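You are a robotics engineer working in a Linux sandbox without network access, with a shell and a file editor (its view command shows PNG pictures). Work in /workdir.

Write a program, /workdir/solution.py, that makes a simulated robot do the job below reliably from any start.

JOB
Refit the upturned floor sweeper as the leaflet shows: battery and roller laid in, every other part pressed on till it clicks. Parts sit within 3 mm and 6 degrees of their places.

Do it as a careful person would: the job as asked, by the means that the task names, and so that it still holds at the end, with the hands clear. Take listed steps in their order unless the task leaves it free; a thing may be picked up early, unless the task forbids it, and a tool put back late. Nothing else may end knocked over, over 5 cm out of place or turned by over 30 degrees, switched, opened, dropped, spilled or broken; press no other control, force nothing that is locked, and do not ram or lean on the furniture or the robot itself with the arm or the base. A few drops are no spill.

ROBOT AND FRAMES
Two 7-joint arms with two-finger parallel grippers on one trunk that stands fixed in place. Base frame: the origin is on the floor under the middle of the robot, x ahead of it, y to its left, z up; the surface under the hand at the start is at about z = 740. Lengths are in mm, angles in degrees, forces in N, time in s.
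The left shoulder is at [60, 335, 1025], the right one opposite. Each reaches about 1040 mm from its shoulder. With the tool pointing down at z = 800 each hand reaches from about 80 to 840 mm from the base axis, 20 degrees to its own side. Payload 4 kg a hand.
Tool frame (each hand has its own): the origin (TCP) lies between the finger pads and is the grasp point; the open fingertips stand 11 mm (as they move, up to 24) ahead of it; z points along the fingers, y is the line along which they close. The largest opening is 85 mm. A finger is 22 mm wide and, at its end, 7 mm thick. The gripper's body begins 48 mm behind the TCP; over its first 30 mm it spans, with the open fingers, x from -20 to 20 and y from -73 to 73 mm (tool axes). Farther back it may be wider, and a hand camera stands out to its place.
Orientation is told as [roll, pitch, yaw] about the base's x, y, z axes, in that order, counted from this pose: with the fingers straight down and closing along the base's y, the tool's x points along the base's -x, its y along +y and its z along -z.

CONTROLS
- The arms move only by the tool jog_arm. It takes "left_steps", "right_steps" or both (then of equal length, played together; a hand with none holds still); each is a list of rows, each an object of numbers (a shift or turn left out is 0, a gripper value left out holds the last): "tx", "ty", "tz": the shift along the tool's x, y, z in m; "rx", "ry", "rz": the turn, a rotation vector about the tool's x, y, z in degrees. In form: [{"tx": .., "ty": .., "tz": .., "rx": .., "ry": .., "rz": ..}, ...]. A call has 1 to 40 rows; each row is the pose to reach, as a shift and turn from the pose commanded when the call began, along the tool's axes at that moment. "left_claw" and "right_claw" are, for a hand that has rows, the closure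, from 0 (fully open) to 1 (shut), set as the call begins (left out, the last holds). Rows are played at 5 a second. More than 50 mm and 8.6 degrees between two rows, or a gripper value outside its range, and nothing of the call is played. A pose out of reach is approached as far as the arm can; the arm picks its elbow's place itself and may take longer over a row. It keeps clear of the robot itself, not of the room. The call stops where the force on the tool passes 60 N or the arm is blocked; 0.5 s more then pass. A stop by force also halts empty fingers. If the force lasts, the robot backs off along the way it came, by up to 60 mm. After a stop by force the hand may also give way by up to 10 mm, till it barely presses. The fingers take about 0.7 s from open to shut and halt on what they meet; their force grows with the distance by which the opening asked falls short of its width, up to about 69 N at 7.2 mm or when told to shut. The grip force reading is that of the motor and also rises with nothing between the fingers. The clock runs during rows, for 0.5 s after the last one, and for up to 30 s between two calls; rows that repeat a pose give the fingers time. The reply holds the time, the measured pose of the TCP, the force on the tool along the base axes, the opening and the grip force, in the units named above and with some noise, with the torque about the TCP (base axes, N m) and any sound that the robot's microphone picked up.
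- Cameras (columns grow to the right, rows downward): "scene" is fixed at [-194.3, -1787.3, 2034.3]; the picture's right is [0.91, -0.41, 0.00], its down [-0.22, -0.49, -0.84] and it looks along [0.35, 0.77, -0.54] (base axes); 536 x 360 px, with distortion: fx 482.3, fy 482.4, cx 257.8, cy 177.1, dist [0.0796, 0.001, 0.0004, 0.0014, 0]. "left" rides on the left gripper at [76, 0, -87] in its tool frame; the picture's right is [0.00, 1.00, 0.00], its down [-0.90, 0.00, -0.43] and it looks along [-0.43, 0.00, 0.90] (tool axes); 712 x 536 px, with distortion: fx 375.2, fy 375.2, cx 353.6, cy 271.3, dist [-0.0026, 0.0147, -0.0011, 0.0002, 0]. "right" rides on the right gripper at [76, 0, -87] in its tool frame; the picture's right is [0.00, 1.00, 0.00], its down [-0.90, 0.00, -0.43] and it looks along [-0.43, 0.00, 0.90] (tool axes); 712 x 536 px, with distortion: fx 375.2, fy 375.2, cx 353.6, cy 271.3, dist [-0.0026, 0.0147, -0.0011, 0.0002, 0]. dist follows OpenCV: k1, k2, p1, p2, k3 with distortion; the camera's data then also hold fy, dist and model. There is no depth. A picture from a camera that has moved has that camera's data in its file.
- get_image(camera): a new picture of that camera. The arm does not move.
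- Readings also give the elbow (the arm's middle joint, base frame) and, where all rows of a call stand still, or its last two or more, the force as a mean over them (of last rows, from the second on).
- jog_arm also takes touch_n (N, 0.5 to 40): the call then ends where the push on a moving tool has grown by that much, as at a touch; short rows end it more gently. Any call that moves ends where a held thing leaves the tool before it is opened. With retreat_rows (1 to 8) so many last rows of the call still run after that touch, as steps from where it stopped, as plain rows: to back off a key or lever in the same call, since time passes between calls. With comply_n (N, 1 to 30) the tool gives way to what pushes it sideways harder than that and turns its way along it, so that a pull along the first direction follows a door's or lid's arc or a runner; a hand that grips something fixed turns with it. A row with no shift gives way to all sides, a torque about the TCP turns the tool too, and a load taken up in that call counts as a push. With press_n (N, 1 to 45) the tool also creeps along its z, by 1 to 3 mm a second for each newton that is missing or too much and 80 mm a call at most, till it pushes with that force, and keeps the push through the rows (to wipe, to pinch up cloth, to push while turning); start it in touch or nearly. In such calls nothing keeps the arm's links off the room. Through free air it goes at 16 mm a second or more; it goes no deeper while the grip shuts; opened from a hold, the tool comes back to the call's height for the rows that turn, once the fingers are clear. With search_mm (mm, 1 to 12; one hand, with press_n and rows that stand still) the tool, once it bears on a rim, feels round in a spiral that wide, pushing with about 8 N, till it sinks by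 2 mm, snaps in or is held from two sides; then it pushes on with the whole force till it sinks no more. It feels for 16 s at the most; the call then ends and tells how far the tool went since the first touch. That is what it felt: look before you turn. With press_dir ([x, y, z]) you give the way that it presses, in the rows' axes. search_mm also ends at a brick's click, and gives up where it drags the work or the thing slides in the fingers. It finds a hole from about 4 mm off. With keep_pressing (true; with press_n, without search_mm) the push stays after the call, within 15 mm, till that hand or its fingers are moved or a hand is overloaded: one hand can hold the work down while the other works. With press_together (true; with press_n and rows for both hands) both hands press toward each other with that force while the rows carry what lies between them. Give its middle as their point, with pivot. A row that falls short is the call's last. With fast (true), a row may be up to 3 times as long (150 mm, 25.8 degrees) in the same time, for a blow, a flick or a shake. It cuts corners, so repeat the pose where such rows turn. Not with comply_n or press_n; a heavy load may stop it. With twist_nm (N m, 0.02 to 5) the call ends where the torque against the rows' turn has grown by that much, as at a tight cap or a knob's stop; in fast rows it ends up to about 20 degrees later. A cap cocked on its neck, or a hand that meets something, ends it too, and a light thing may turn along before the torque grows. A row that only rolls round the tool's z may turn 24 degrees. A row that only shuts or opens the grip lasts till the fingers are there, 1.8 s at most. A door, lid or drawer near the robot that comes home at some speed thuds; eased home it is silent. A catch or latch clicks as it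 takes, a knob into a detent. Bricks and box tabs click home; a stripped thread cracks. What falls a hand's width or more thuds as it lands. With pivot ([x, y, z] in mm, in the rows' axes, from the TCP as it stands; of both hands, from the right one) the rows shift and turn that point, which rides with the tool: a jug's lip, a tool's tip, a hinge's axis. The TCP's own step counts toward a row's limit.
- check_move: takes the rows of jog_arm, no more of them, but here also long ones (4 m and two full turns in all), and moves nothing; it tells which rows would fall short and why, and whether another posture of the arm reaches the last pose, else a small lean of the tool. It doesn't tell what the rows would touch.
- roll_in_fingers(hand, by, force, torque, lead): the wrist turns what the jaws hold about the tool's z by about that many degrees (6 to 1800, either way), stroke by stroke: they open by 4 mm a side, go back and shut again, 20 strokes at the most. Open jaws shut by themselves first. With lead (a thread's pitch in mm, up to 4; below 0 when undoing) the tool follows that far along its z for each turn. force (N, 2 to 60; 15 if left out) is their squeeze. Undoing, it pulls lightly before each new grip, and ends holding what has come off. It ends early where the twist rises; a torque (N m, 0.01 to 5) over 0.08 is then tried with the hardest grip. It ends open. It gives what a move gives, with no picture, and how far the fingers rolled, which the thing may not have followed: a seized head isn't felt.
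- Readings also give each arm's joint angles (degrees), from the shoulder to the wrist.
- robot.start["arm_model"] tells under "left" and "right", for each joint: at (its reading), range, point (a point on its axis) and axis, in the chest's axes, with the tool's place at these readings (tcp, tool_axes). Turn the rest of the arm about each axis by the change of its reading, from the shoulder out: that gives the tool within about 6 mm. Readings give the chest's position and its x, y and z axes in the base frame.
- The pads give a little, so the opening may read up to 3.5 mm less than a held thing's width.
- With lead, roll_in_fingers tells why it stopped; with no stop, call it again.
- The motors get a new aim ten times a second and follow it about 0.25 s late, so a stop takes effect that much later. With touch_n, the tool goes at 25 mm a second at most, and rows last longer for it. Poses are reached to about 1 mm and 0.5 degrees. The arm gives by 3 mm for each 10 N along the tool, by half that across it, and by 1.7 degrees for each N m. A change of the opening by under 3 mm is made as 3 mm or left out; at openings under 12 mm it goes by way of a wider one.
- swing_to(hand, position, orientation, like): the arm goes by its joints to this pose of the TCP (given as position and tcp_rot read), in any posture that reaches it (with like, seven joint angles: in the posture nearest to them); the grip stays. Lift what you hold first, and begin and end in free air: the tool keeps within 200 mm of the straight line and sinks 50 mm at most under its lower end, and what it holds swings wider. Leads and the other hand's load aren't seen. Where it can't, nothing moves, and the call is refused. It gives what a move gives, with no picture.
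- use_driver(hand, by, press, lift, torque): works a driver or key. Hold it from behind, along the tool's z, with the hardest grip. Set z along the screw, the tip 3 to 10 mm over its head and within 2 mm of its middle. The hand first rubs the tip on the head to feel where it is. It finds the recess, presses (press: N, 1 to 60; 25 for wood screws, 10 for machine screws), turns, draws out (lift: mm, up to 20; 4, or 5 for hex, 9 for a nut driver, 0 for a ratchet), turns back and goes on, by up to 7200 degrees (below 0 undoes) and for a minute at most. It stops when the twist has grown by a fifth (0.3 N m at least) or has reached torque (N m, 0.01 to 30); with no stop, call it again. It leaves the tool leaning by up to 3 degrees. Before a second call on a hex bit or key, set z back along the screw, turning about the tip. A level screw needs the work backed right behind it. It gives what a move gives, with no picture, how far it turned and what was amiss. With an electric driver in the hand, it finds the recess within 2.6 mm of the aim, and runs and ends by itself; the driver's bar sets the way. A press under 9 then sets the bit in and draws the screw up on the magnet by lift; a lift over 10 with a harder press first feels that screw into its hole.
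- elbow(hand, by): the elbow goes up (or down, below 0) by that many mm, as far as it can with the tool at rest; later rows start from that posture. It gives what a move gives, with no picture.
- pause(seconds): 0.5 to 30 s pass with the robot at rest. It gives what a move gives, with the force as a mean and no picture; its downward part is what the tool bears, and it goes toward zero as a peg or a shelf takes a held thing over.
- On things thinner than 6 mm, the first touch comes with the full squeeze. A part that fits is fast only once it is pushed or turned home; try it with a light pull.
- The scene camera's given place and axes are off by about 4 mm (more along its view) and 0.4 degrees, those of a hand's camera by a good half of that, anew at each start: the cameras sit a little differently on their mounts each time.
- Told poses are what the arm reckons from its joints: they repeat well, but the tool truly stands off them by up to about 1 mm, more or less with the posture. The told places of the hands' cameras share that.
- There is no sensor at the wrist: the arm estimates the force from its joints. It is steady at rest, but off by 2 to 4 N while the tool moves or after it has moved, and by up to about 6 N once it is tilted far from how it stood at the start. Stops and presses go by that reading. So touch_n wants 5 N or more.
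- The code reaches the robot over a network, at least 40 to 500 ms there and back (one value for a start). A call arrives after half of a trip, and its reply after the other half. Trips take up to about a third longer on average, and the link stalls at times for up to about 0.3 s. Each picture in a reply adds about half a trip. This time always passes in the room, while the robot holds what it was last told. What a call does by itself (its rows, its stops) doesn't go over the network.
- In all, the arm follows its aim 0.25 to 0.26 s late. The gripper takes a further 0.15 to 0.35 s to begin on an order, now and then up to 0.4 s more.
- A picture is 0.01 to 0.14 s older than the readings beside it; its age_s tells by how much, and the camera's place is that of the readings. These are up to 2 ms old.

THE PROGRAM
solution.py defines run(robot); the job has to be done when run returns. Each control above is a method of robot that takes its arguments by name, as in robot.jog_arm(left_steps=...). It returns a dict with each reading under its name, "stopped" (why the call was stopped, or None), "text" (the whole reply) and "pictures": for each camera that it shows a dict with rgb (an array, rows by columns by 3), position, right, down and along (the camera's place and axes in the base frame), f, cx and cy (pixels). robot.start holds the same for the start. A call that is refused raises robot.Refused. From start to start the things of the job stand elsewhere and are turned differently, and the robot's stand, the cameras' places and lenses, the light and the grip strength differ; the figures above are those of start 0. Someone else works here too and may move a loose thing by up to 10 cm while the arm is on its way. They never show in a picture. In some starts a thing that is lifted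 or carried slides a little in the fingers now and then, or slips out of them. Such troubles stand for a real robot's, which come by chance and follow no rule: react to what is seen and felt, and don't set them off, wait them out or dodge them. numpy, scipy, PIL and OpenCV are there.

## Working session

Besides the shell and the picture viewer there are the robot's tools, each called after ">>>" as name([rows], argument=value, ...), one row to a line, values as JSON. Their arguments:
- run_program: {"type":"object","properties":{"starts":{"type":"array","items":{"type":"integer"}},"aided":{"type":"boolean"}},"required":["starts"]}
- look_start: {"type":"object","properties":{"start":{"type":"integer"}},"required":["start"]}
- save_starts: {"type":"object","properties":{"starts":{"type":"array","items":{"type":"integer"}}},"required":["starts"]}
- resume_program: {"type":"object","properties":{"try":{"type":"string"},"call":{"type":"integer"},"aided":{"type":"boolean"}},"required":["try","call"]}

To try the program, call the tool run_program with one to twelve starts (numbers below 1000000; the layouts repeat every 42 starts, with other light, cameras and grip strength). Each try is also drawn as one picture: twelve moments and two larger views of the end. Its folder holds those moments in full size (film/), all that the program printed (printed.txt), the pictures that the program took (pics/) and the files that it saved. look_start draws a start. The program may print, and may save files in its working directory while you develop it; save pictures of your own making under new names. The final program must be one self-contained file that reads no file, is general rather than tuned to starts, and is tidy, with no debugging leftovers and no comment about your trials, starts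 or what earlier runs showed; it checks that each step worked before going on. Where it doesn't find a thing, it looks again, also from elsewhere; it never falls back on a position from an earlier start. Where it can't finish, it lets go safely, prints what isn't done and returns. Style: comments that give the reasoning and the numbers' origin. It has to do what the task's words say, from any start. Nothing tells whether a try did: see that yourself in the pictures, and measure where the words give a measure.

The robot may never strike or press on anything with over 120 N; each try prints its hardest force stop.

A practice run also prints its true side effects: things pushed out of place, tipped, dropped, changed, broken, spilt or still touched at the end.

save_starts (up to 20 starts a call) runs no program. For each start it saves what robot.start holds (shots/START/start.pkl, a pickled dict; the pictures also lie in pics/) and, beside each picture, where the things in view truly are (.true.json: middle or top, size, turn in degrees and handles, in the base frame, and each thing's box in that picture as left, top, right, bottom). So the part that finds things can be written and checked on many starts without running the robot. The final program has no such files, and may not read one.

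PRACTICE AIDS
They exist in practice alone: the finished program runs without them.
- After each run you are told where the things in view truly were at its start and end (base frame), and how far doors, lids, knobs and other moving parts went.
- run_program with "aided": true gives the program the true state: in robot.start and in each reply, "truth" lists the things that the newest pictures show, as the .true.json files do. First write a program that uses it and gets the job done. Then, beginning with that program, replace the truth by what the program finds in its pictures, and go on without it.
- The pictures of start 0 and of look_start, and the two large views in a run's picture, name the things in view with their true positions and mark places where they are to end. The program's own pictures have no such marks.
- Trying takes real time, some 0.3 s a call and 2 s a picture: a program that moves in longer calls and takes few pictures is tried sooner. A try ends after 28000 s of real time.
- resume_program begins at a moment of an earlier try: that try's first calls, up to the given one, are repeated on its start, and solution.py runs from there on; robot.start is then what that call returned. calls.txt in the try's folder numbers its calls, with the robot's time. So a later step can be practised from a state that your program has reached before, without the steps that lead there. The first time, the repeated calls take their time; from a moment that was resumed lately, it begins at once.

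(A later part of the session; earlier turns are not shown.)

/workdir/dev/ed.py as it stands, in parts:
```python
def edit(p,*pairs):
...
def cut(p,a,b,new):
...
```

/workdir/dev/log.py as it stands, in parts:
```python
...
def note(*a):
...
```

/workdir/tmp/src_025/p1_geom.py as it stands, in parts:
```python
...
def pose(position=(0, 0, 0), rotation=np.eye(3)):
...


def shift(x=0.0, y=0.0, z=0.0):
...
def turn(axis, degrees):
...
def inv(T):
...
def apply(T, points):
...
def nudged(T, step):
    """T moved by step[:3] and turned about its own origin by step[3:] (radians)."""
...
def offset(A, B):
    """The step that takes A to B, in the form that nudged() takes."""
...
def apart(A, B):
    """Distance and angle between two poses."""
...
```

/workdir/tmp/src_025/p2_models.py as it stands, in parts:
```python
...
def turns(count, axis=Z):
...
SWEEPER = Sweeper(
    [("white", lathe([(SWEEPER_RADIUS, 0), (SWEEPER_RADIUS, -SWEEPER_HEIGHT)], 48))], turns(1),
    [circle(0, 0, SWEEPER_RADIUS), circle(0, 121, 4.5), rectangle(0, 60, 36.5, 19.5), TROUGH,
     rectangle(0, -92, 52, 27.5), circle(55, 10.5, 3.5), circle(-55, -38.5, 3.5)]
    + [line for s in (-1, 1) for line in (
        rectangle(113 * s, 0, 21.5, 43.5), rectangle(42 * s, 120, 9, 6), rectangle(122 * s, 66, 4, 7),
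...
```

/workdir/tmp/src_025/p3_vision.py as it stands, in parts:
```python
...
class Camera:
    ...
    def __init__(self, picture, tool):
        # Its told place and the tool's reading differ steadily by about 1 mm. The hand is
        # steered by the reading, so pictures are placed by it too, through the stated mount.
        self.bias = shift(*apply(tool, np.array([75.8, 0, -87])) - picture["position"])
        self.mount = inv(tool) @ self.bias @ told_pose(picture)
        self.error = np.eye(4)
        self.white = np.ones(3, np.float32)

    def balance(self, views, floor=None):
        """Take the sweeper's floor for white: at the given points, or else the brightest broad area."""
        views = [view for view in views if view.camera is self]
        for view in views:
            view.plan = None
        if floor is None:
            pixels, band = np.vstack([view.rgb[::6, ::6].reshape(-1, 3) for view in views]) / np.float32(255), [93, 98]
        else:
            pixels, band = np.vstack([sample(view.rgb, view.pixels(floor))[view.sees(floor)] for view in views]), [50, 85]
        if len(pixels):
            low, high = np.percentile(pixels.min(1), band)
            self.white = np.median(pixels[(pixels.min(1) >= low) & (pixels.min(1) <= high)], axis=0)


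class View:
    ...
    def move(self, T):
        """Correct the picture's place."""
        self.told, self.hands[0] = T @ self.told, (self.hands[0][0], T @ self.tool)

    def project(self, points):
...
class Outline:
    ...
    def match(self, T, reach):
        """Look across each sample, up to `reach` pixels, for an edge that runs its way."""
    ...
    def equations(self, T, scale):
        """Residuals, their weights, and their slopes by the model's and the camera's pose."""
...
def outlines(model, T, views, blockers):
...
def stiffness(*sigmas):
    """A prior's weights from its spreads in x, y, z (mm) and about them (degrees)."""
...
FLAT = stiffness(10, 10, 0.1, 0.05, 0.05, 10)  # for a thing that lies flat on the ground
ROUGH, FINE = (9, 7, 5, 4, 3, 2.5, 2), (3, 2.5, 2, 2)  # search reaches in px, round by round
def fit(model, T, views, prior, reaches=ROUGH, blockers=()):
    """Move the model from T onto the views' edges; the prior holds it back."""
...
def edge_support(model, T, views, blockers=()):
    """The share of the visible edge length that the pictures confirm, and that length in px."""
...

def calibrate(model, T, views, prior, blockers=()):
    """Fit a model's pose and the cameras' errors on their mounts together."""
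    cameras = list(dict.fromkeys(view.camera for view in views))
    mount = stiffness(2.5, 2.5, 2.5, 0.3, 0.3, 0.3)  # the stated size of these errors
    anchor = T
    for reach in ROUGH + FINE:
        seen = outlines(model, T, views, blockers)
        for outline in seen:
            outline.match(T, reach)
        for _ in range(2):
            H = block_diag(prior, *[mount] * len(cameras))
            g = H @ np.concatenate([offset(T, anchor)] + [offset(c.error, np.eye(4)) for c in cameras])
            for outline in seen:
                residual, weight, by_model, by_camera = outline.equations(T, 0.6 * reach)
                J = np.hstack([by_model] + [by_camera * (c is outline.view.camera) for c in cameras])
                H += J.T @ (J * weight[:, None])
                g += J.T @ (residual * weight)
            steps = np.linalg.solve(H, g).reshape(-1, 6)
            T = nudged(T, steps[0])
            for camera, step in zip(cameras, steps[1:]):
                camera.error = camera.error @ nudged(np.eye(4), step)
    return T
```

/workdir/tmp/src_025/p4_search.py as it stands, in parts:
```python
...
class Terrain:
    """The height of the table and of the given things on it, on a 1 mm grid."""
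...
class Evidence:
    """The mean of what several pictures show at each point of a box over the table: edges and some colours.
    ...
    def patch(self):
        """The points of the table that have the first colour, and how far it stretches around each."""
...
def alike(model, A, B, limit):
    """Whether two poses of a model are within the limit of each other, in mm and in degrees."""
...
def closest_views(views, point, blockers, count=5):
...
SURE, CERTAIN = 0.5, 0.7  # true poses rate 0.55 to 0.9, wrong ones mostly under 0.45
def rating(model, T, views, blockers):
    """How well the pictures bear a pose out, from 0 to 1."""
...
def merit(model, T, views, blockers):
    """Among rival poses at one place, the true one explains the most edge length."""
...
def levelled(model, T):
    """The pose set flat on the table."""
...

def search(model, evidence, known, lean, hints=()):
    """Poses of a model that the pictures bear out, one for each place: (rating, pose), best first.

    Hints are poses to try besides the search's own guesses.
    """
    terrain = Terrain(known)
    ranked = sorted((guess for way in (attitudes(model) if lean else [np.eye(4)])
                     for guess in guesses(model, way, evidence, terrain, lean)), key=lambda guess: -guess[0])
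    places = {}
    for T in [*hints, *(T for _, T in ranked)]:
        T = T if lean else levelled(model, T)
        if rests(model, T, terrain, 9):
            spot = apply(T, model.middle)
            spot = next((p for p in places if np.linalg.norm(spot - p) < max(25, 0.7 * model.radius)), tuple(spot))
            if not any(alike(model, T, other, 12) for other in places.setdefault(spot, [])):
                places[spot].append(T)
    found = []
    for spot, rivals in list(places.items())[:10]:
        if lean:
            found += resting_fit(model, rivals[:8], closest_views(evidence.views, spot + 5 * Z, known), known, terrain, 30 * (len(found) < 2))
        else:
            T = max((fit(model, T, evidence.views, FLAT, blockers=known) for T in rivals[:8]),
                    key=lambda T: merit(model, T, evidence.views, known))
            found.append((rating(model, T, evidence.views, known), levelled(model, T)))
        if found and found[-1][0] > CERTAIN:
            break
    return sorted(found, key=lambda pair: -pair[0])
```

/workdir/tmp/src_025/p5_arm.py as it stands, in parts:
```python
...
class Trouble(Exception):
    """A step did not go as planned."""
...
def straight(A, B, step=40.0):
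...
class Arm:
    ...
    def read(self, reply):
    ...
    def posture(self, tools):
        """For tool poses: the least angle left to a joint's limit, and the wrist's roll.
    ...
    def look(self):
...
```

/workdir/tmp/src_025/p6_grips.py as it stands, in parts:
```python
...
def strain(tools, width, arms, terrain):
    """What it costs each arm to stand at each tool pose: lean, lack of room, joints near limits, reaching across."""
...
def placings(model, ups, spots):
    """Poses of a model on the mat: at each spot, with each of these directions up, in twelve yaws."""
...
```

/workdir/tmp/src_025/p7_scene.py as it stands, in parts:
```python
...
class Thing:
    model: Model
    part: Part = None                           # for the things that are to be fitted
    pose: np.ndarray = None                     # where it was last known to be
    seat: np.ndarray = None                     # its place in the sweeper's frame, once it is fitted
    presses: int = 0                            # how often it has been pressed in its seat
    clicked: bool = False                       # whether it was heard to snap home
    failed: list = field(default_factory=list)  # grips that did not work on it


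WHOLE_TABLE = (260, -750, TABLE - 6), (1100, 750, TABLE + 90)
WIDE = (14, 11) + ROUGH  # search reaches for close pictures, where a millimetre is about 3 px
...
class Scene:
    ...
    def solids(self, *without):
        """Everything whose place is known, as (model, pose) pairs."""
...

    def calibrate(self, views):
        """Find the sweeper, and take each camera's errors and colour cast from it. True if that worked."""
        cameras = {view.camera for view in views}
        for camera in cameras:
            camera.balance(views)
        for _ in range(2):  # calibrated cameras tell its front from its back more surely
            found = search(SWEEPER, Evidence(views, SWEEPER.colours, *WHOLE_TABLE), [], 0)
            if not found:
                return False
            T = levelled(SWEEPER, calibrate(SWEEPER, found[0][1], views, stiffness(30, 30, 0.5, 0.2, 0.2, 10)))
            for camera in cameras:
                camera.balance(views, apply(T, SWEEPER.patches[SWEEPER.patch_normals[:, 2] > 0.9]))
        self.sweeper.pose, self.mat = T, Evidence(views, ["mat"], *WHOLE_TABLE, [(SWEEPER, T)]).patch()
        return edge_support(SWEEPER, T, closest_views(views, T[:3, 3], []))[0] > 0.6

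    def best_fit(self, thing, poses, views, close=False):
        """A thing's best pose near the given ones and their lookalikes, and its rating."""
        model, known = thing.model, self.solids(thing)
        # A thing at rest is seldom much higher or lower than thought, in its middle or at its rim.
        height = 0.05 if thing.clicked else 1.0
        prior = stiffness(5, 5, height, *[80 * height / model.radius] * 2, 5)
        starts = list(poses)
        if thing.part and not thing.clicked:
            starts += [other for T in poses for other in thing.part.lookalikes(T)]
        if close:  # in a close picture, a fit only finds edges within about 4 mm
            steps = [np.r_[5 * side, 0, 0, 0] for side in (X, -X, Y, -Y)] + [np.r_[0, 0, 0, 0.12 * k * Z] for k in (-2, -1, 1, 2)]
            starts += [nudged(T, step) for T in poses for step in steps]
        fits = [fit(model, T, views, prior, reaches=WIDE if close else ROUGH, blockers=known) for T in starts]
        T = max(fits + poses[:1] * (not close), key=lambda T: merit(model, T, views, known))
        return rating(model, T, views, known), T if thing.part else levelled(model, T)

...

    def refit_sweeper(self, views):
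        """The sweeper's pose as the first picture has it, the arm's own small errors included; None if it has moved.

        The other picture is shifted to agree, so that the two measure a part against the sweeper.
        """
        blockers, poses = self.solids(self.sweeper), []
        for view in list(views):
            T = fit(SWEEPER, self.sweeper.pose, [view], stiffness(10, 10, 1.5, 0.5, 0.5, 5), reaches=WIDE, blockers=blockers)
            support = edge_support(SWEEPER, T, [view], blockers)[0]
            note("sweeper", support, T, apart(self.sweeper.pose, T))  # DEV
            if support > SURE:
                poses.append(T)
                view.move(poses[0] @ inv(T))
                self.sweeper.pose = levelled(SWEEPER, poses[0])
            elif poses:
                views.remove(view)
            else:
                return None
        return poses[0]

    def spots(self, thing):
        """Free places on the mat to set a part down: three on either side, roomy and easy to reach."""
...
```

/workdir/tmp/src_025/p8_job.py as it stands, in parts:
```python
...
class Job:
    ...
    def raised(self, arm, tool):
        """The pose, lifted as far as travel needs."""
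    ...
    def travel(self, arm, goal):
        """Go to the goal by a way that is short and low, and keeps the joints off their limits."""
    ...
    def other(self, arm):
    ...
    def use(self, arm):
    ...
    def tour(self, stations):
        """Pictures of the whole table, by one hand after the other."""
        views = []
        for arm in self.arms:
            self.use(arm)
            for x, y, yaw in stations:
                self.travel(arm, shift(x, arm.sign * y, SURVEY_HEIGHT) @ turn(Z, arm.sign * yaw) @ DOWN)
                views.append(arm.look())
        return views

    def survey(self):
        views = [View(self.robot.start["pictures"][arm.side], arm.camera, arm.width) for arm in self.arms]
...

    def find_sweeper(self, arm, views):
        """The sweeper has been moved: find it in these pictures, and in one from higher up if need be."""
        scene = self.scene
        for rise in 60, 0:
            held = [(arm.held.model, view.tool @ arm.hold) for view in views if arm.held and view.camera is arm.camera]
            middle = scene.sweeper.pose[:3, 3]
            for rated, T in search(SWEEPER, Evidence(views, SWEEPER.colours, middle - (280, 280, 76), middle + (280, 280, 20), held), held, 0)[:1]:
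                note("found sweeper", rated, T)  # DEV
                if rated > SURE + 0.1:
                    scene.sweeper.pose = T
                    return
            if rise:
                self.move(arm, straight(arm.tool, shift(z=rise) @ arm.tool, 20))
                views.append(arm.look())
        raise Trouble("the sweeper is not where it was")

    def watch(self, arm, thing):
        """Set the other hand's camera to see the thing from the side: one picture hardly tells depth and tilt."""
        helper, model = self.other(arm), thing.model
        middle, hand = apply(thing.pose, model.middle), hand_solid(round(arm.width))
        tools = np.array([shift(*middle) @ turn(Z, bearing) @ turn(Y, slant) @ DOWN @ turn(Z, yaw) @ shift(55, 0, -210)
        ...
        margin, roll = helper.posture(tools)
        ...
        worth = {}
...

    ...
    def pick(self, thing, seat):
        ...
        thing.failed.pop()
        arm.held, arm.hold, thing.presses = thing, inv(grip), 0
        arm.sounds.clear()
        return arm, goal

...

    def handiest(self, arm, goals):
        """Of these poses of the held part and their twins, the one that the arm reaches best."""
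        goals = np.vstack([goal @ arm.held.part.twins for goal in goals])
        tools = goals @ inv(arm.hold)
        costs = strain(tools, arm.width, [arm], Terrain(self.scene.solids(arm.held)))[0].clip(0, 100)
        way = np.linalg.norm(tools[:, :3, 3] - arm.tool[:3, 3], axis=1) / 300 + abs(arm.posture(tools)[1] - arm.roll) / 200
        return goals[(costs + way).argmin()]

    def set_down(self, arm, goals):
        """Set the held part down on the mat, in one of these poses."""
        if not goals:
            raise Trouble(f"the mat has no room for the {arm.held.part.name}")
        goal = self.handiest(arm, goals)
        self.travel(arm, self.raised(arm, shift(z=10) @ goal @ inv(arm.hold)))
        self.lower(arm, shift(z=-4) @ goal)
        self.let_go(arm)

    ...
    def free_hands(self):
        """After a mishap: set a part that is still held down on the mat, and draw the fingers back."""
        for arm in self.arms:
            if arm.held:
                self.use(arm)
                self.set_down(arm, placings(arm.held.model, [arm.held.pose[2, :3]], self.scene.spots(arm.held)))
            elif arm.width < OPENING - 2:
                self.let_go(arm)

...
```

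```bash
cd /workdir && cat src/p0_head.py src/p2_models.py; cat dev/odd.sh; cat dev/log.py
```

```text
"""Refit the upturned floor sweeper in the leaflet's order: battery, cover, roller, guard, drives, castor, brushes.

The hand cameras survey the table, and each thing is found by fitting a measured model to the
edges in their pictures. A part is measured again close up, picked (and set down turned, if no
grip suits both ends of its way), lined up over its seat while the other hand's camera watches,
and lowered in by touch. All but the battery and the roller are then pressed with the fingertips
till they are heard to click. Each step is checked: a part that has been moved, has slipped or
sits askew is looked for again and started over.

Lengths are in mm and angles in degrees; poses are 4 x 4 matrices, in the base frame unless told otherwise.
"""
import functools
import itertools
import re
from contextlib import suppress
from dataclasses import dataclass, field

import cv2
import numpy as np
from scipy.linalg import block_diag
from scipy.spatial import ConvexHull
from scipy.spatial.transform import Rotation


# ----------------------------------------------------------------------------
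# The things of the job, as measured in close pictures from several sides.
# ----------------------------------------------------------------------------
def rounded_slab(x, half_y, z, radius):
    """Corners of a slab that spans the range x, with its upright edges rounded."""
    arc = np.radians(np.arange(0, 91, 30))
    return np.array([(end + sx * radius * (np.cos(a) - 1), sy * (half_y + radius * (np.sin(a) - 1)), h)
                     for end, sx in zip(x, (-1, 1)) for sy in (-1, 1) for a in arc for h in z])


def stem(radius, length):
    return lathe([(radius, 0), (radius, 3 - length), (radius - 1.4, -length)], 16)


def tuft(k):
    """The two pieces of a side brush's k-th arm, which rises by 7 degrees."""
    T = turn(Z, 90 + 120 * k) @ shift(z=5.5) @ turn(Y, 83)
    return [("teal", apply(T, lathe([(2, 11), (2, 25.5)], 12))),
            ("", apply(T, lathe([(1.3, 25.5), (4, 46)], 12) * (0.5, 1, 1)))]


def turns(count, axis=Z):
    return [turn(axis, 360 * k / count) for k in range(count)]


ALONG_X = turn(Y, 90)
AXLE = shift(z=33) @ ALONG_X

BATTERY = Model([("blue", box(36, 19, (0, 26), 2.5)), ("white", box(15, 4, (26, 35.5)))], turns(2))
COVER = Model([("grey", box(36, 19, (-6, 0), 2.0)), ("grey", box(43, 25, (0, 3), 0.8, 0.8)),
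               ("grey", box(19, 5.7, (2, 12.8), head=0.8))], turns(2), peg=6)
ROLLER = Model([("orange", apply(ALONG_X, lathe([(16.7, -69), (16.7, 69)], 24))),
                ("grey", box((69, 79), 14, (-8, 8))), ("grey", box((-79, -69), 14, (-8, 8)))],
               [a @ b for a in turns(2) for b in turns(2, X)])
GUARD = Model([("teal", apply(T, corners)) for T in turns(2) for corners in (
    box(71, (18.5, 28.5), (0, 9)),
    np.vstack([rounded_slab((75, 85), 28.5, (0, 9), 4), box((71, 75), 28.5, (0, 9))]),
    stem(3, 7) + (55, 24.5, 0))], turns(2), peg=7)
DRIVE = Model([("grey", box(21, 43, (0, 35), 3.0)),
               ("grey", apply(AXLE, lathe([(26, -9.5), (28, -7.5), (28, 7.5), (26, 9.5)]))),
               ("grey", apply(AXLE, lathe([(18.5, -10), (18.5, 10)])))], turns(2))
CASTOR = Model([("grey", lathe([(17, 0), (17, 11.5)])),
                ("white", lathe([(13 * np.cos(a), 11 + 13 * np.sin(a)) for a in np.radians([0, 18, 36, 54, 71, 88])], 20)),
                ("grey", stem(4, 14))], turns(24), [circle(0, 0, 13.1) + 11.5 * Z], peg=14, spacing=2.0)
BRUSH = Model([("teal", lathe([(12.7, 0), (12.7, 12)])), ("grey", stem(4, 10))] + tuft(0) + tuft(1) + tuft(2),
              turns(3), peg=10, spacing=2.0)

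# The sweeper's frame lies in the middle of its upturned floor, with y toward the castor.
SWEEPER_RADIUS, SWEEPER_HEIGHT = 150.0, 70.0
TROUGH = np.array([(sx * x, -14 + sx * y, 0) for sx in (1, -1)
                   for x, y in ((70.5, -20), (70.5, -14.5), (79.5, -14.5), (79.5, 14.5), (70.5, 14.5), (70.5, 20))])
WELLS = [(rectangle(0, 60, 36.5, 19.5), 42), (rectangle(0, -14, 79.5, 14.5), 16), (rectangle(0, -14, 70.5, 20), 29),
         (rectangle(113, 0, 21.5, 43.5), 35), (rectangle(-113, 0, 21.5, 43.5), 35)]  # outline, depth


class Sweeper(Model):
    hollows = Solid([np.vstack([outline + 3 * Z, outline - depth * Z]) for outline, depth in WELLS])

    def hides(self, points, eye, grow=-0.2):
        """What lies in a well shows through its mouth."""
        mouth = points + (eye - points) * (points[:, 2:] / (points[:, 2:] - eye[2])).clip(0)
        shows = (self.hollows.distance(points) < 1) & (self.hollows.distance(mouth) < 0.3)
        return super().hides(points, eye, grow) & ~shows


SWEEPER = Sweeper(
    [("white", lathe([(SWEEPER_RADIUS, 0), (SWEEPER_RADIUS, -SWEEPER_HEIGHT)], 48))], turns(1),
    [circle(0, 0, SWEEPER_RADIUS), circle(0, 121, 4.5), rectangle(0, 60, 36.5, 19.5), TROUGH,
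     rectangle(0, -92, 52, 27.5), circle(55, 10.5, 3.5), circle(-55, -38.5, 3.5)]
    + [line for s in (-1, 1) for line in (
        rectangle(113 * s, 0, 21.5, 43.5), rectangle(42 * s, 120, 9, 6), rectangle(122 * s, 66, 4, 7),
        circle(90 * s, 88, 11), circle(90 * s, 88, 7.5), circle(90 * s, 88, 4.5),
        circle(60 * s, 45, 3), circle(122 * s, -60, 3), circle(85 * s, -100, 3))],
    spacing=4.0, edges=False)
BOARD = Model([("wood", rounded_slab((-100, 100), 145, (0, 18), 10))], turns(2), spacing=8.0)
LEAFLET = Model([("white", np.array([(x, y, z) for x in (-210, 210) for y, z in ((-96, 0), (96, 0), (0, 265))]))],
                turns(2), spacing=8.0)
TABLE = 740.0


# ----------------------------------------------------------------------------
# The hand, in the tool's frame, measured with the other hand's camera.
# ----------------------------------------------------------------------------
OPENING = 85.0


def fingertip(width):
    """How far the fingertips stand ahead of the TCP.

    The fingers swing on 57.5 mm links, which gives the stated 11 mm (open) to 24 mm (shut).
    """
    return np.sqrt(57.5 ** 2 - (width / 2 - 5.5) ** 2) - 33.0


def finger_pieces(width):
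    w, tip = width / 2, fingertip(width)
    knuckle = np.array([(58 + 6 * w / 42.5, -64 - 23 * w / 42.5)])  # the outer link's upper end

    def link(half_x, ends, thick):
        return np.array([(x, y + dy, z + dz) for x in (-half_x, half_x) for y, z in ends
                         for dy in (-thick, thick) for dz in (-thick, thick)])

    one = [box(11, (w, w + 7), (tip - 38, tip)),
           box(8, (w + 7, w + 13), (tip - 38, tip - 6)),
           link(14, [(w + 7, tip - 45), (w + 23, tip - 50)], 7),
           link(14, [(w + 23, tip - 50), knuckle[0]], 7),
           link(19, [(w + 8, tip - 47), (13, -80)], 6)]
    return [corners * (1, side, 1) for side in (1, -1) for corners in one]


HAND_PIECES = [np.vstack([box(20, 22, (-100, -48)), box(20, 42, (-100, -80))]),  # palm
               lathe([(39, -100), (39, -240)], 12),                              # gripper body and wrist
               box((-57, -33), 19, (-125, -82)),                                 # box on its back
               np.vstack([box((62, 97), 15, (-118, -84)), box((35, 40), 8, (-130, -115))]),  # hand camera
               box((35, 80), 48, (-176, -134)),                                  # the wrist's own camera
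               lathe([(52, -240), (52, -355)], 12)]


@functools.cache
def hand_solid(width, pieces=len(HAND_PIECES)):
    return Solid(finger_pieces(width) + HAND_PIECES[:pieces])
#!/bin/bash
python /workdir/dev/sum.py $1 | cut -c1-${2:-260} | grep -vE '^[ 0-9]{3} [a-z]+ [LR] w[0-9]+ tilt\([-0-9,]*\)( h0\.[5-9][0-9](\([-0-9,]*\))?)* d-?[0-6]\.[0-9]( S\([01]\.[0-9],-?[0-2]\.[0-9],[0-4],[01]\.[0-9]\))?( \[snap45\] S\([01]\.[0-9],-?0\.[0-9],0,[01]\.[0-9]\))?$' | grep -v '^$'


import pickle, time as _time
_LOG = []
def _fmt(a):
    if isinstance(a, np.ndarray) and a.shape == (4, 4):
        return f"<{np.round(a[:3,3],1).tolist()} {np.round(Rotation.from_matrix(a[:3,:3]).as_euler('xyz',degrees=True),1).tolist()}>"
    if isinstance(a, (np.ndarray, tuple)): return str(np.round(np.array(a, float), 1).tolist())
    if isinstance(a, (float, np.floating)): return f"{a:.2f}"
    return str(a)
def note(*a):
    if not _LOG: return
    _LOG[0].write("# " + " ".join(map(_fmt, a)) + "\n"); _LOG[0].flush()
_REC = []
def record(kind, views=None, **k):
    if not _LOG: return
    if views is not None: k.update(views=[dict(n=v.n, told=v.told, tool=v.tool, error=v.camera.error.copy(), white=v.camera.white.copy()) for v in views])
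    _REC.append((kind, _LOG[1]._n, k)); pickle.dump(_REC, open("rec.pkl", "wb"))
class Logged:
    def __init__(self, robot):
        self._r, self.start, self.Refused, self._n = robot, robot.start, robot.Refused, 0
        _LOG[:] = [open("log.txt", "w"), self]
        pickle.dump(robot.start, open("start.pkl", "wb"))
    def __getattr__(self, name):
        def call(**k):
            r = getattr(self._r, name)(**k); self._n += 1
            side = "left" if "left_steps" in k or k.get("camera") == "left" or k.get("hand") == "left" else "right"
            line = f"{self._n} {name} {side[0]} " + " ".join(f"{a}={len(v) if a.endswith('steps') else _fmt(tuple(v)) if isinstance(v, list) else _fmt(v)}" for a, v in k.items()).replace("left_", "").replace("right_", "")
            if side + "_position" in r:
                line += f" t={r['time']} p={r[side+'_position']} r={r[side+'_tcp_rot']} F={r[side+'_contact_force']} w={r[side+'_width']} j={[round(x) for x in r[side+'_joint angles']]}"
            extra = {a: v for a, v in r.items() if a not in self.start and a not in ("truth", "taken") and "allow a turn" not in a and "mean force" not in a}
            if r.get("stopped"): line += f" STOP {r['stopped']}"
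            if extra: line += f" {extra}"
            if name == "check_move": line += r["text"]
            if name == "get_image":
                pickle.dump((side, r["pictures"][side], r.get("truth")), open(f"v{self._n}.pkl", "wb"))
            if "search_mm" in k: line += " | " + " ".join(l for l in r["text"].splitlines() if not l.startswith(("left", "right_", "time", "chest", "right joints")))
            _LOG[0].write(line + "\n"); _LOG[0].flush()
            return r
        return call
```

```bash
cd /workdir && cat src/p6_grips.py src/p5_arm.py
```

```text
# ----------------------------------------------------------------------------
# Grips: where the fingers can take a part, and where the hand then has room.
# ----------------------------------------------------------------------------
GAP = 4.0  # between pad and part while the fingers go in or out


def cloud(pieces, spacing):
    """The corners of convex pieces, and points on their edges about `spacing` apart."""
    corners, between_corners = [], []
    for hull in map(ConvexHull, pieces):
        corners.append(hull.points[hull.vertices])
        for triangle in hull.points[hull.simplices]:
            between_corners += [along_edge(a, b, spacing / 2)[0] for a, b in zip(triangle, np.roll(triangle, 1, 0))]
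    points = np.vstack(corners + between_corners)
    return np.float32(points[np.unique(np.round(points / spacing), axis=0, return_index=True)[1]])


@functools.cache
def hand_cloud(width):
    """Points on the fingers' ends, and on the rest of the hand."""
    pieces = finger_pieces(width)
    return cloud(pieces[:2] + pieces[5:7], 5), cloud(pieces[2:5] + pieces[7:] + HAND_PIECES, 16)


def clearance(poses, points, terrain, radius):
    """For each pose, the least height of the points over the terrain around them."""
    poses = np.float32(poses)
    world = (poses[:, :3, :3].reshape(-1, 3) @ points.T).reshape(len(poses), 3, len(points)) + poses[:, :3, 3:]
    return (world[:, 2] - terrain.under(world.swapaxes(1, 2), radius)).min(1)


def room(tools, width, terrain):
    """How far the hand could sink at each pose, less 1 mm for the fingers' ends and 6 for the rest."""
    ends, rest = hand_cloud(round(width))
    spare = clearance(tools, ends, terrain, 2) - 1
    free = spare >= 0
    spare[free] = np.minimum(spare[free], clearance(tools[free], rest, terrain, 12) - 6)
    return spare


@dataclass(eq=False)
class Part:
    """A kind of part: its seats in the sweeper's frame, and how it can be handled."""

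    name: str
    model: Model
    seats: list
    pinches: list            # middle, closing direction and width of pairs of opposite faces; a cost, if it is a poor pair
    rests: list              # directions that can point up when it stands on the bare mat
    push: tuple = None       # where fingertips can press it home, if it is of the kind that clicks
    drops: tuple = (0,)      # heights over its seat from which it may slide in, where the fingers can't follow
    twins: list = None       # turns that make no difference in its seat; by default the model's
    mixups: list = ()        # moves to poses that a picture hardly tells from the true one

    def __post_init__(self):
        self.twins = np.array(self.twins or self.model.twins)

    def lookalikes(self, T):
        if self.model is ROLLER:  # it rests on one of its twelve flats, or between two chocks on a corner
            T = T @ turn(X, -heading(T[2, 2:0:-1]))
        return [T @ move for move in self.mixups]

    def error(self, T, seat):
        """How far the part at T is off a seat: sideways (level with the sweeper's floor), upward, in tilt and in yaw."""
        T = min((inv(seat) @ T @ twin for twin in self.twins), key=lambda T: apart(T, np.eye(4))[1])
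        aside = apply(T, -self.seats[0][2, 3] * Z)[:2]
        return np.array([np.linalg.norm(aside), T[2, 3], angle(T[:3, 2], Z), abs(heading(T[:3, 0])) * (self.model is not CASTOR)])

    def grips(self):
        """The tool's poses in the part's frame, with the width and the cost of each."""
        surface = np.vstack([self.model.points, self.model.patches, self.model.corners])
        plane = np.array([(x, 0, z) for x in np.arange(-45, 45, 1.5) for z in np.arange(-45, 45, 1.5)])
        grips = []
        for middle, axis, width, *poor in self.pinches:
            frame = shift(*middle) @ swing(Y, axis)
            touched = [plane[abs(self.model.distance(apply(frame, plane + side * width / 2 * Y))) < 0.3] for side in (1, -1)]
            for slant in range(0, 360, 15):
                x, y, z = apply(inv(frame @ turn(Y, slant)), surface).T
                contacts = [apply(turn(Y, -slant), points) for points in touched]
                weight = apply(inv(frame @ turn(Y, slant)), self.model.middle)
                ranked = []
                for aside, depth in itertools.product((0, -7, 7), (-4, -2, 0, 1.5, 3, 4.5, 7, 10, 13, 17, 22)):
                    # A finger is 22 wide, up to 13 thick and 38 long; behind it the links spread out.
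                    in_way = (abs(x - aside) < 12) & (abs(y) > width / 2 + 0.6) & (abs(y) < width / 2 + GAP + 14) & (z < depth + 1)
                    pads = [c[(abs(c[:, 0] - aside) < 10) & (c[:, 2] < depth - 0.5) & (c[:, 2] > depth - 35)] for c in contacts]
                    area = 1.5 ** 2 * min(map(len, pads))
                    if area > 12 and not (in_way | (abs(x - aside) < 24) & (z < depth - 40)).any():
                        lever = np.linalg.norm(np.vstack(pads).mean(0) - weight)
                        ranked.append((150 / area + lever / 20 + abs(aside) / 10 + sum(poor), aside, depth))
                for cost, aside, depth in ranked:
                    # A shallower grip is only worth keeping if no other one is as shallow and better.
                    if all(other[0] >= cost for other in ranked if other[1] == aside and other[2] < depth):
                        grips += [(frame @ turn(Y, slant) @ shift(aside, 0, depth - fingertip(width)) @ flip, width, cost)
                                  for flip in turns(2)]
        return tuple(map(np.array, zip(*grips)))

    def holds(self, T, arms, terrain):
        """For the part at T: the cost of each grip, by arm, twin and grip. It is infinite where it can't be."""
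        grips, widths, _ = self.grips
        tools = ((T @ self.twins)[:, None] @ grips).reshape(-1, 4, 4)
        costs = np.full((len(arms), len(tools)), np.inf)
        for width in set(widths):
            index = np.flatnonzero((np.tile(widths, len(self.twins)) == width) & (tools[:, 2, 2] < -0.45))
            costs[:, index] = strain(tools[index], width, arms, terrain)
        return costs.reshape(len(arms), len(self.twins), -1)


def strain(tools, width, arms, terrain):
    """What it costs each arm to stand at each tool pose: lean, lack of room, joints near limits, reaching across."""
    spare = room(tools, width + 2 * GAP, terrain)
    free = np.flatnonzero(spare >= 0)
    spare = np.minimum(spare[free], room(tools[free], width, terrain))
    costs = np.full((len(arms), len(tools)), np.inf)
    for row, arm in zip(costs, arms):
        margin, roll = arm.posture(tools[free])
        cost = (6 * (1 + tools[free, 2, 2]) + 2 * abs(tools[free, 2, 1]) + 1 / (1 + spare.clip(0))
                + (20 - margin).clip(0) / 5 + (roll / 200) ** 2 + (-arm.sign * tools[free, 1, 3]).clip(0) / 100)
        row[free] = np.where((margin > 2) & (spare >= 0), cost, np.inf)
    return costs


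def flip(height):
    return shift(z=2 * height) @ turn(X, 180)


FLATS, CORNERS = ([turn(X, first + 30 * k)[:3, 2] for k in range(6)] for first in (0, 15))  # round the roller
PARTS = [  # in the leaflet's order
    Part("battery", BATTERY, [shift(0, 60, -42)],
         [((0, 0, 31), Y, 8), ((0, 0, 31), X, 30), ((0, 0, 13), Y, 38), ((0, 0, 13), X, 72), ((0, 0, 17.75), Z, 35.5)],
         [Z, Y, X], drops=(0, 8, 16)),
    Part("battery cover", COVER, [shift(0, 60, 0)],
         [((0, 0, 8), Y, 11.4), ((0, 0, 8), X, 38), ((0, 0, 1.5), Y, 50), ((0, 0, -3), Y, 38)], [Z], (0, 0, 12.8)),
    Part("roller", ROLLER, [shift(0, -14, -8)],
         [((x, 0, 0), axis, 33.4) for axis in FLATS for x in (0, -30, 30)] + [((0, 0, 0), axis, 33.4, 4) for axis in CORNERS], FLATS,
         drops=(11,), twins=turns(2, X), mixups=turns(24, X)[:12]),
    Part("roller guard", GUARD, [shift(0, -14, 0)],
         [((0, 0, 4.5), Y, 57), ((35, 0, 4.5), Y, 57), ((0, 23.5, 4.5), Y, 10)], [Z],
         (55, 23.5, 9), mixups=[flip(4.5)]),
    Part("drive unit", DRIVE, [shift(side * 113, 0, -35) for side in (1, -1)],
         [((0, 0, 46), X, 20), ((0, 0, 20), X, 42), ((0, 0, 30.5), Z, 61), ((0, 0, 37), Y, 55.4)],
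         [Z, Y, X], (0, 0, 61)),
    Part("ball castor", CASTOR, [shift(0, 121, 0)], [((0, 0, 5.75), Y, 34)], [unit((1, 0, 1))], (0, 0, 24),
         mixups=[shift(z=6) @ turn(axis, 14) @ shift(z=-6) for axis in (X, Y, -X, -Y)]),
    Part("side brush", BRUSH, [shift(side * 90, 88, 0) for side in (1, -1)], [((0, 0, 6), X, 25.4)], [], (0, 0, 12)),
]


PICK = 8.0  # the cost of one more pick, on the scale of the costs of grips and postures


def placings(model, ups, spots):
    """Poses of a model on the mat: at each spot, with each of these directions up, in twelve yaws."""
    poses = [shift(*spot) @ turn(Z, yaw) @ swing(up, Z) @ shift(*-model.middle)
             for spot in spots for up in ups for yaw in range(0, 360, 30)]
    return [shift(z=TABLE - apply(T, model.corners)[:, 2].min()) @ T for T in poses]


def route(part, start, seat, spots, arms, terrain, failed=()):
    """The first leg of the cheapest way from a pose to the seat: the arm, its grip and width, the part's goal.

    Where no grip suits both ends, the part is set down on the mat in between, turned as needed.
    Grips like those that have failed cost more.
    """
    grips, widths, quality = part.grips
    for grip, width in failed:
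        alike = (grips[:, :3, 2] @ (part.twins @ grip)[:, :3, 2].T).max(1) > 0.99
        quality = quality + 3 * (alike & (widths == width))

    def holds(T):
        return part.holds(T, arms, terrain)

    first = holds(start)
    goals = [shift(z=drop) @ seat for drop in part.drops]
    arrivals = np.array([holds(goal).min(1) + drop / 4 for goal, drop in zip(goals, part.drops)])
    if (first.min(1) + quality + arrivals).min() > 2 * PICK:
        lying = placings(part.model, part.rests, spots)
        if lying:
            there = np.array([holds(T).min(1) + (apart(start, T)[0] + apart(T, seat)[0]) / 600 for T in lying])
            onward = arrivals.min(0)
            for _ in range(3):
                through = there + (there + quality + onward).min((1, 2), keepdims=True) + PICK
                onward = np.minimum(onward, through.min(0))
            goals, arrivals = goals + lying, np.vstack([arrivals, through])
    total = first.min(1) + quality + arrivals
    if not np.isfinite(total.min()):
        raise Lost(f"no grip leads the {part.name} to its seat")
    goal, arm, grip = np.unravel_index(total.argmin(), total.shape)
    return arms[arm], part.twins[first[arm, :, grip].argmin()] @ grips[grip], widths[grip], goals[goal]


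# ----------------------------------------------------------------------------
# One arm: what it can reach, and its moves.
# ----------------------------------------------------------------------------
class Trouble(Exception):
    """A step did not go as planned."""


class Lost(Trouble):
    """A part is not where it was thought to be, or needs a fresh look."""


def lean(axis):
    """The tool pointing along the axis, with no spin."""
    return swing(-Z, axis) @ DOWN


def spin(T):
    """The tool's yaw once it is swung back to point straight down."""
    return heading((swing(T[:3, 2], -Z) @ T @ DOWN)[:3, 0])


def between(A, B, spun, step=40.0, bow=0 * X):
    """Poses from A to B, within a row's limits (50 mm, 8.6 degrees), spinning by `spun` and bowed by a vector."""
    turned = abs(spun) + 1.3 * angle(A[:3, 2], B[:3, 2])
    count = int(np.ceil(max(1, (apart(A, B)[0] + 2 * np.linalg.norm(bow)) / step, turned / 7.5)))
    return [shift(*(A + t * (B - A))[:3, 3] + 4 * t * (1 - t) * bow) @ lean((A + t * (B - A))[:3, 2]) @ turn(-Z, spin(A) + t * spun)
            for t in np.arange(1, count + 1) / count]


def straight(A, B, step=40.0):
    return between(A, B, wrap(spin(B) - spin(A)), step)


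class Arm:
    def __init__(self, robot, side):
        self.robot, self.side, self.sign = robot, side, 1 if side == "left" else -1
        model = robot.start["arm_model"][side]
        shoulder, elbow, wrist = np.array(model["point"])[1::2]
        self.shoulder = shoulder + robot.start["chest position"]
        self.upper, self.fore, self.hand = np.linalg.norm(np.diff([shoulder, elbow, wrist, model["tcp"]], axis=0), axis=1)
        self.limits = np.array(model["range"])[:, 1]
        self.sounds = []
        self.read(robot.start)
        self.camera = Camera(robot.start["pictures"][side], self.tool)
        self.aim = self.tool
        self.held = self.hold = None  # the thing in its fingers, and that thing's pose in the tool's frame

    def read(self, reply):
        def reading(name):
            return np.array(reply[f"{self.side}_{name}"], float)

        turned = Rotation.from_euler("xyz", reading("tcp_rot"), degrees=True).as_matrix()
        self.tool = pose(reading("position"), turned) @ DOWN
        self.width, self.force, self.elbow = float(reading("width")), reading("contact_force"), reading("elbow")
        self.joints = reading("joint angles")
        self.roll = self.joints[4] + self.joints[6]
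        self.reply = reply
        self.sounds += re.findall(r"\w+", str(reply.get("heard", "")))

    def command(self, control, **arguments):
        try:
            self.read(control(**arguments))
        except self.robot.Refused as refusal:
            raise Trouble(f"the {self.side} arm refused a move: {refusal}") from None

    def tangled(self):
        """Whether the shoulder or the wrist has flipped over, so that a joint would soon run into its stop."""
        return (abs(self.joints[[0, 2, 4]]) > (110, 135, 135)).any()

    def posture(self, tools):
        """For tool poses: the least angle left to a joint's limit, and the wrist's roll.

        The arm picks its elbow's place itself, and can be relied on to find one 5 to 35 degrees
        outward of straight up. The roll is the sum of joints 5 and 7.
        """
        reach = tools[:, :3, 3] - self.hand * tools[:, :3, 2] - self.shoulder
        span, line = np.linalg.norm(reach, axis=1, keepdims=True), unit(reach)
        foot = (self.upper ** 2 - self.fore ** 2 + span ** 2) / (2 * span)
        height = np.sqrt((self.upper ** 2 - foot ** 2).clip(1e-6))
        up = unit(Z - line[:, 2:] * line)
        out = np.radians([5, 20, 35])[:, None, None]
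        elbow = foot * line + height * (np.cos(out) * up + np.sin(out) * self.sign * np.cross(up, line))
        fore = unit(reach - elbow)
        hinge = unit(np.cross(elbow, fore))
        wrist = np.stack([np.cross(hinge, fore), hinge, fore], 2) @ (tools[:, :3, :3] * (-1, -1, 1))
        j4, j6 = np.degrees(np.arccos(np.clip([(unit(elbow) * fore).sum(2), wrist[..., 2, 2]], -1, 1)))
        j5 = self.sign * np.degrees(np.arctan2(wrist[..., 1, 2], wrist[..., 0, 2]))
        j7 = self.sign * np.degrees(np.arctan2(wrist[..., 2, 1], -wrist[..., 2, 0]))
        # The elbow is kept 15 degrees bent, and the wrist off its straight and its folded-back postures.
        margin = np.min([self.limits[3] - j4, j4 - 15, self.limits[5] - j6, j6, 115 - abs(j5),
                         self.limits[6] - abs(j7)], axis=0) - [[5], [0], [5]]
        best = margin.argmax(0), np.arange(len(tools))
        return margin[best], (j5 + j7)[best]

    def upright(self, tool):
        """The pose with the tool pointing down, or leaning outward as far as its reach needs."""
        outward = unit((tool[:3, 3] - self.shoulder) * (1, 1, 0))
        tools = np.array([shift(*tool[:3, 3]) @ lean(slope * outward - Z) @ turn(-Z, spin(tool)) for slope in (0, 0.2, 0.4, 0.7)])
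        return tools[self.posture(tools)[0].clip(None, 15).argmax()]

    def ways_to(self, goal):
        """Paths to the goal: straight or bowed toward the shoulder, and also by way of upright poses.

        Between two leaning poses the wrist could straighten and flip over. Each path spins the way
        that keeps the last joint off its stops.
        """
        inward = unit((self.shoulder - (self.tool + goal)[:3, 3] / 2) * (1, 1, 0)) * min(apart(self.tool, goal)[0], 500)
        for first, last in (self.tool, goal), (self.upright(self.tool), self.upright(goal)):
            rolls = self.posture(np.array([self.tool, first, last]))[1]
            wanted = self.sign * (self.roll - rolls[0] + rolls[1] - rolls[2])
            for bow in 0, 0.16, 0.32:
                middle = between(first, last, wanted + wrap(spin(last) - spin(first) - wanted), 30, bow * inward)
                yield middle if first is self.tool else straight(self.tool, first) + middle + straight(last, goal)

    def rows(self, path):
        """Rows for a path. They count from the measured pose, so the arm's steady error cancels."""
        axes = self.aim[:3, :3]
        steps = [np.r_[s[:3] @ axes / 1000, np.degrees(s[3:] @ axes)] for s in (offset(self.tool, T) for T in path)]
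        return [dict(zip(("tx", "ty", "tz", "rx", "ry", "rz"), map(float, step))) for step in steps]

    def jog(self, path, width=None, **options):
        """Play a path, with the fingers set to a width. False if something stopped it."""
        if width is not None:
            options[f"{self.side}_claw"] = float(np.clip(1 - width / OPENING, 0, 1))
        if "press_dir" in options:
            options["press_dir"] = [float(v) for v in options["press_dir"] @ self.aim[:3, :3]]
        while path:
            # A call takes 40 rows, and a row's turn has to stay under a half turn.
            count = len(list(itertools.takewhile(lambda T: apart(self.tool, T)[1] < 165, path[:40])))
            aim = nudged(self.aim, offset(self.tool, path[count - 1]))
            self.command(self.robot.jog_arm, **{f"{self.side}_steps": self.rows(path[:count])}, **options)
            gap = apart(self.tool, path[count - 1])
            short = gap[0] > 12 or gap[1] > 4
            dropped = short or self.reply["stopped"] or "press_n" in options or any("arm can" in key for key in self.reply)
            self.aim = self.tool if dropped else aim  # after such calls the robot, too, counts from where it stands
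            if self.reply["stopped"] or (short and "press_n" not in options):
                return False
            path = path[count:]
        return True

    def swing(self, goal):
        """Go by the joints to a pose, in the usual posture: elbow up and bent, joints 1, 3 and 5 near their middles."""
        angles = Rotation.from_matrix((goal @ DOWN)[:3, :3]).as_euler("xyz", degrees=True)
        self.command(self.robot.swing_to, hand=self.side, position=goal[:3, 3].tolist(), orientation=angles.tolist(),
                     like=[-15, 20, 0, 85, 0, 80, 110])
        self.aim = self.tool

    def look(self):
        picture = self.robot.get_image(camera=self.side)["pictures"][self.side]
        view = View(picture, self.camera, self.width)
        view.n = self.robot._n  # DEV
        self.tool = view.tool  # newer than the last reading, and the arm has settled meanwhile
        return view
```

```bash
cd /workdir && cat runs/02[345]*/log.txt | grep '^# sweeper' | awk '{printf "%.1f\n",int($3*10)/10}' | sort | uniq -c; grep -n -E '^# (route|TROUBLE|sweeper|found sw)' runs/025_start102/log.txt | cut -c1-200 | sed -n 18,45p
```

```text
      1 0.3
      6 0.6
    417 0.7
   1401 0.8
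149:# TROUBLE the roller slipped out of the fingers
165:# route roller left 33.40 <[536.5, 151.4, 797.4] [0.1, 0.1, 81.4]> <[581.0, 411.0, 756.7] [-30.0, 0.0, 0.0]>
180:# route roller left 33.40 <[580.9, 421.6, 777.9] [30.1, 0.0, -179.6]> <[600.5, -87.3, 813.0] [0.0, 0.0, -90.3]>
191:# sweeper 0.70 <[612.4, -85.8, 812.0] [0.3, -0.1, -90.3]> [3.3, 0.3]
192:# sweeper 0.80 <[615.3, -86.2, 809.4] [-0.1, -0.1, -90.4]> [3.0, 0.2]
198:# sweeper 0.74 <[612.8, -85.6, 812.3] [0.2, 0.0, -90.3]> [2.4, 0.2]
199:# sweeper 0.80 <[615.2, -86.2, 809.2] [-0.1, -0.1, -90.4]> [2.7, 0.2]
219:# sweeper 0.83 <[612.5, -85.9, 812.2] [0.3, -0.0, -90.2]> [2.2, 0.3]
220:# sweeper 0.82 <[615.1, -86.2, 809.4] [-0.1, -0.1, -90.4]> [2.7, 0.2]
225:# route roller guard right 57 <[552.6, -443.0, 781.5] [0.1, 0.2, -178.3]> <[598.5, -85.8, 810.0] [0.0, 0.0, -90.2]>
237:# sweeper 0.37 <[612.3, -86.6, 809.6] [1.8, -0.7, -90.1]> [0.9, 1.9]
238:# found sweeper 0.35 <[612.6, -82.7, 810.0] [0.0, 0.0, -92.6]>
241:# found sweeper 0.29 <[611.2, -81.6, 810.0] [0.0, 0.0, -93.4]>
242:# TROUBLE the sweeper is not where it was
245:# TROUBLE the right arm did not get through: None
247:# TROUBLE the right arm did not get through: None
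249:# TROUBLE the right arm did not get through: None
251:# TROUBLE the right arm did not get through: None
253:# TROUBLE the right arm did not get through: None
255:# TROUBLE the right arm did not get through: None
257:# TROUBLE the right arm did not get through: None
259:# TROUBLE the right arm did not get through: None
261:# TROUBLE the right arm did not get through: None
263:# TROUBLE the right arm did not get through: None
265:# TROUBLE the right arm did not get through: None
267:# TROUBLE the right arm did not get through: None
269:# TROUBLE the right arm did not get through: None
271:# TROUBLE the right arm did not get through: None
```

```bash
cd /workdir && cat > tmp/e.py <<'E'
exec(open('dev/ed.py').read())
s=open('src/p3_vision.py').read()
i=s.index('def calibrate(model')
s=s[:i]+'''def calibrate(model, T, views, prior):
    """Fit a model's pose and a camera's error on its mount together, from that camera's views."""
    camera, anchor = views[0].camera, T
    prior = block_diag(prior, stiffness(2.5, 2.5, 2.5, 0.3, 0.3, 0.3))  # the stated size of that error
    for reach in ROUGH + FINE:
        seen = outlines(model, T, views, ())
        for outline in seen:
            outline.match(T, reach)
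        for _ in range(2):
            H, g = prior.copy(), prior @ np.r_[offset(T, anchor), offset(camera.error, np.eye(4))]
            for outline in seen:
                residual, weight, *slopes = outline.equations(T, 0.6 * reach)
                J = np.hstack(slopes)
                H += J.T @ (J * weight[:, None])
                g += J.T @ (residual * weight)
            steps = np.linalg.solve(H, g)
            T, camera.error = nudged(T, steps[:6]), camera.error @ nudged(np.eye(4), steps[6:])
    return T
'''
open('src/p3_vision.py','w').write(s)
edit('src/p3_vision.py',
('''        self.error = np.eye(4)
''','''        self.error = np.eye(4)
        self.accord = np.eye(4)  # moves its pictures of the whole table to agree with the other hand's
'''),
('''        self.told, self.hands[0] = T @ self.told, (self.hands[0][0], T @ self.tool)
''','''        self.told, self.tool = T @ self.told, T @ self.tool
        self.hands[0] = self.hands[0][0], self.tool
'''))
edit('src/p4_search.py',
('''        else:
            T = max((fit(model, T, evidence.views, FLAT, blockers=known) for T in rivals[:8]),
                    key=lambda T: merit(model, T, evidence.views, known))
            found.append((rating(model, T, evidence.views, known), levelled(model, T)))
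''','''        else:
            found.append(flat_fit(model, rivals[:8], evidence.views, known))
'''),
('''def search(model,''','''def flat_fit(model, starts, views, known):
    """The best flat pose that fits from the starts give, with its rating. Front and back look much alike."""
    def best(starts):
        return max((fit(model, T, views, FLAT, blockers=known) for T in starts), key=lambda T: merit(model, T, views, known))

    T = best(best(starts) @ np.array(turns(2)))
    return rating(model, T, views, known), levelled(model, T)


def search(model,'''))
cut('src/p7_scene.py','    def calibrate(self, views):','    def best_fit(','''    def calibrate(self, views):
        """Find the sweeper, and take each camera's errors and colour cast from it. True if that worked.

        The two arms' reckonings differ by up to 3 mm, so each camera measures it alone, and they meet halfway.
        """
        cameras = {view.camera: [other for other in views if other.camera is view.camera] for view in views}
        for camera, own in cameras.items():
            camera.balance(own)
        for _ in range(2):  # calibrated cameras tell its front from its back more surely
            found = search(SWEEPER, Evidence(views, SWEEPER.colours, *WHOLE_TABLE), [], 0)
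            if not found:
                return False
            poses = [levelled(SWEEPER, calibrate(SWEEPER, found[0][1], own, stiffness(30, 30, 0.5, 0.2, 0.2, 10)))
                     for own in cameras.values()]
            T = nudged(poses[0], offset(*poses) / 2)
            for (camera, own), seen in zip(cameras.items(), poses):
                camera.accord = T @ inv(seen) @ camera.accord
                for view in own:
                    view.move(T @ inv(seen))
                camera.balance(own, apply(T, SWEEPER.patches[SWEEPER.patch_normals[:, 2] > 0.9]))
        self.sweeper.pose, self.mat = T, Evidence(views, ["mat"], *WHOLE_TABLE, [(SWEEPER, T)]).patch()
        return all(edge_support(SWEEPER, T, closest_views(own, T[:3, 3], []))[0] > 0.6 for own in cameras.values())

''')
edit('src/p3_vision.py',('''        views = [view for view in views if view.camera is self]
''',''))
cut('src/p7_scene.py','    def refit_sweeper(self, views):','            if support > SURE:','''    def sweeper_in(self, view):
        """How well a close picture bears out the sweeper within about 8 mm of its last place, and its pose there."""
        blockers, fits = self.solids(self.sweeper), []
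        for x, y, yaw in (0, 0, 0), (5, 0, 0), (-5, 0, 0), (0, 5, 0), (0, -5, 0), (0, 0, 2), (0, 0, -2):
            start = self.sweeper.pose @ shift(x, y) @ turn(Z, yaw)
            T = fit(SWEEPER, start, [view], stiffness(10, 10, 1.5, 0.5, 0.5, 5), reaches=WIDE, blockers=blockers)
            fits.append((edge_support(SWEEPER, T, [view], blockers)[0], T))
            if fits[-1][0] > CERTAIN:
                break
        return max(fits, key=lambda pair: pair[0])

    def refit_sweeper(self, views):
        """The sweeper's pose as the first picture has it, the arm's own small errors included; None if it has moved.

        The other picture is shifted to agree, so that the two measure a part against the sweeper.
        """
        poses = []
        for view in list(views):
            support, T = self.sweeper_in(view)
            note("sweeper", support, T, apart(self.sweeper.pose, T))  # DEV
''')
edit('src/p7_scene.py',('''    seat: np.ndarray = None  ''','''    origin: np.ndarray = None                   # where it was last picked up
    seat: np.ndarray = None  '''))
cut('src/p8_job.py','    def find_sweeper(self','    def watch(','''    def find_sweeper(self, arm, views):
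        """The sweeper has been moved: find it in these pictures, and in one from higher up if need be."""
        scene, last = self.scene, self.scene.sweeper.pose
        box = last[:3, 3] - (280, 280, 76), last[:3, 3] + (280, 280, 20)
        for rise in 60, 0:
            held = [(arm.held.model, view.tool @ arm.hold) for view in views if arm.held and view.camera is arm.camera]
            for _, scene.sweeper.pose in search(SWEEPER, Evidence(views, SWEEPER.colours, *box, held), held, 0)[:1]:
                support, T = scene.sweeper_in(views[-1])
                note("found sweeper", support, T)  # DEV
                if support > SURE + 0.1:
                    scene.sweeper.pose = levelled(SWEEPER, T)
                    return
            if rise:
                self.move(arm, straight(arm.tool, shift(z=rise) @ arm.tool, 20))
                views.append(arm.look())
        scene.sweeper.pose = last
        raise Trouble("the sweeper is not where it was")

''')
cut('src/p8_job.py','    def handiest(self','        self.travel(arm, self.raised(arm, shift(z=10)','''    def handiest(self, arm, goals):
        """Of these poses of the held part and their twins, the one that the arm reaches best. The last is the last resort."""
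        twins = arm.held.part.twins
        goals = np.vstack([goal @ twins for goal in goals])
        tools = goals @ inv(arm.hold)
        costs = strain(tools, arm.width, [arm], Terrain(self.scene.solids(arm.held)))[0]
        costs[-len(twins):] = 100 + costs[-len(twins):].clip(0, 100)
        margin, roll = arm.posture(tools)
        way = np.linalg.norm(tools[:, :3, 3] - arm.tool[:3, 3], axis=1) / 300 + abs(roll - arm.roll) / 200
        return goals[(costs + way - margin.clip(None, 0)).argmin()]

    def set_down(self, arm, goals):
        """Set the held part down in one of these poses."""
        goal = self.handiest(arm, goals)
''')
edit('src/p8_job.py',
('''                views.append(arm.look())
        return views
''','''                views.append(arm.look())
                views[-1].move(arm.camera.accord)
        return views
'''),
('''        arm.held, arm.hold, thing.presses = thing, inv(grip), 0
''','''        arm.held, arm.hold, thing.origin, thing.presses = thing, inv(grip), thing.pose, 0
'''),
('''        """After a mishap: set a part that is still held down on the mat, and draw the fingers back."""
        for arm in self.arms:
            if arm.held:
                self.use(arm)
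                self.set_down(arm, placings(arm.held.model, [arm.held.pose[2, :3]], self.scene.spots(arm.held)))
''','''        """After a mishap: set a part that is still held down on the mat or where it came from, and draw the fingers back."""
        for arm in self.arms:
            if thing := arm.held:
                self.use(arm)
                self.set_down(arm, placings(thing.model, [thing.pose[2, :3]], self.scene.spots(thing)) + [thing.origin])
'''))
E
python tmp/e.py && dev/build.sh && sed -n '/^def offset/,/^def apart/p;/^def nudged/,/^$/p' src/p1_geom.py | head -40
```

```text
1936 solution.py
def nudged(T, step):
    """T moved by step[:3] and turned about its own origin by step[3:] (radians)."""
    return pose(T[:3, 3] + step[:3], cv2.Rodrigues(np.array(step[3:], float))[0] @ T[:3, :3])

def offset(A, B):
    """The step that takes A to B, in the form that nudged() takes."""
    return np.r_[B[:3, 3] - A[:3, 3], Rotation.from_matrix(B[:3, :3] @ A[:3, :3].T).as_rotvec()]


def apart(A, B):
```

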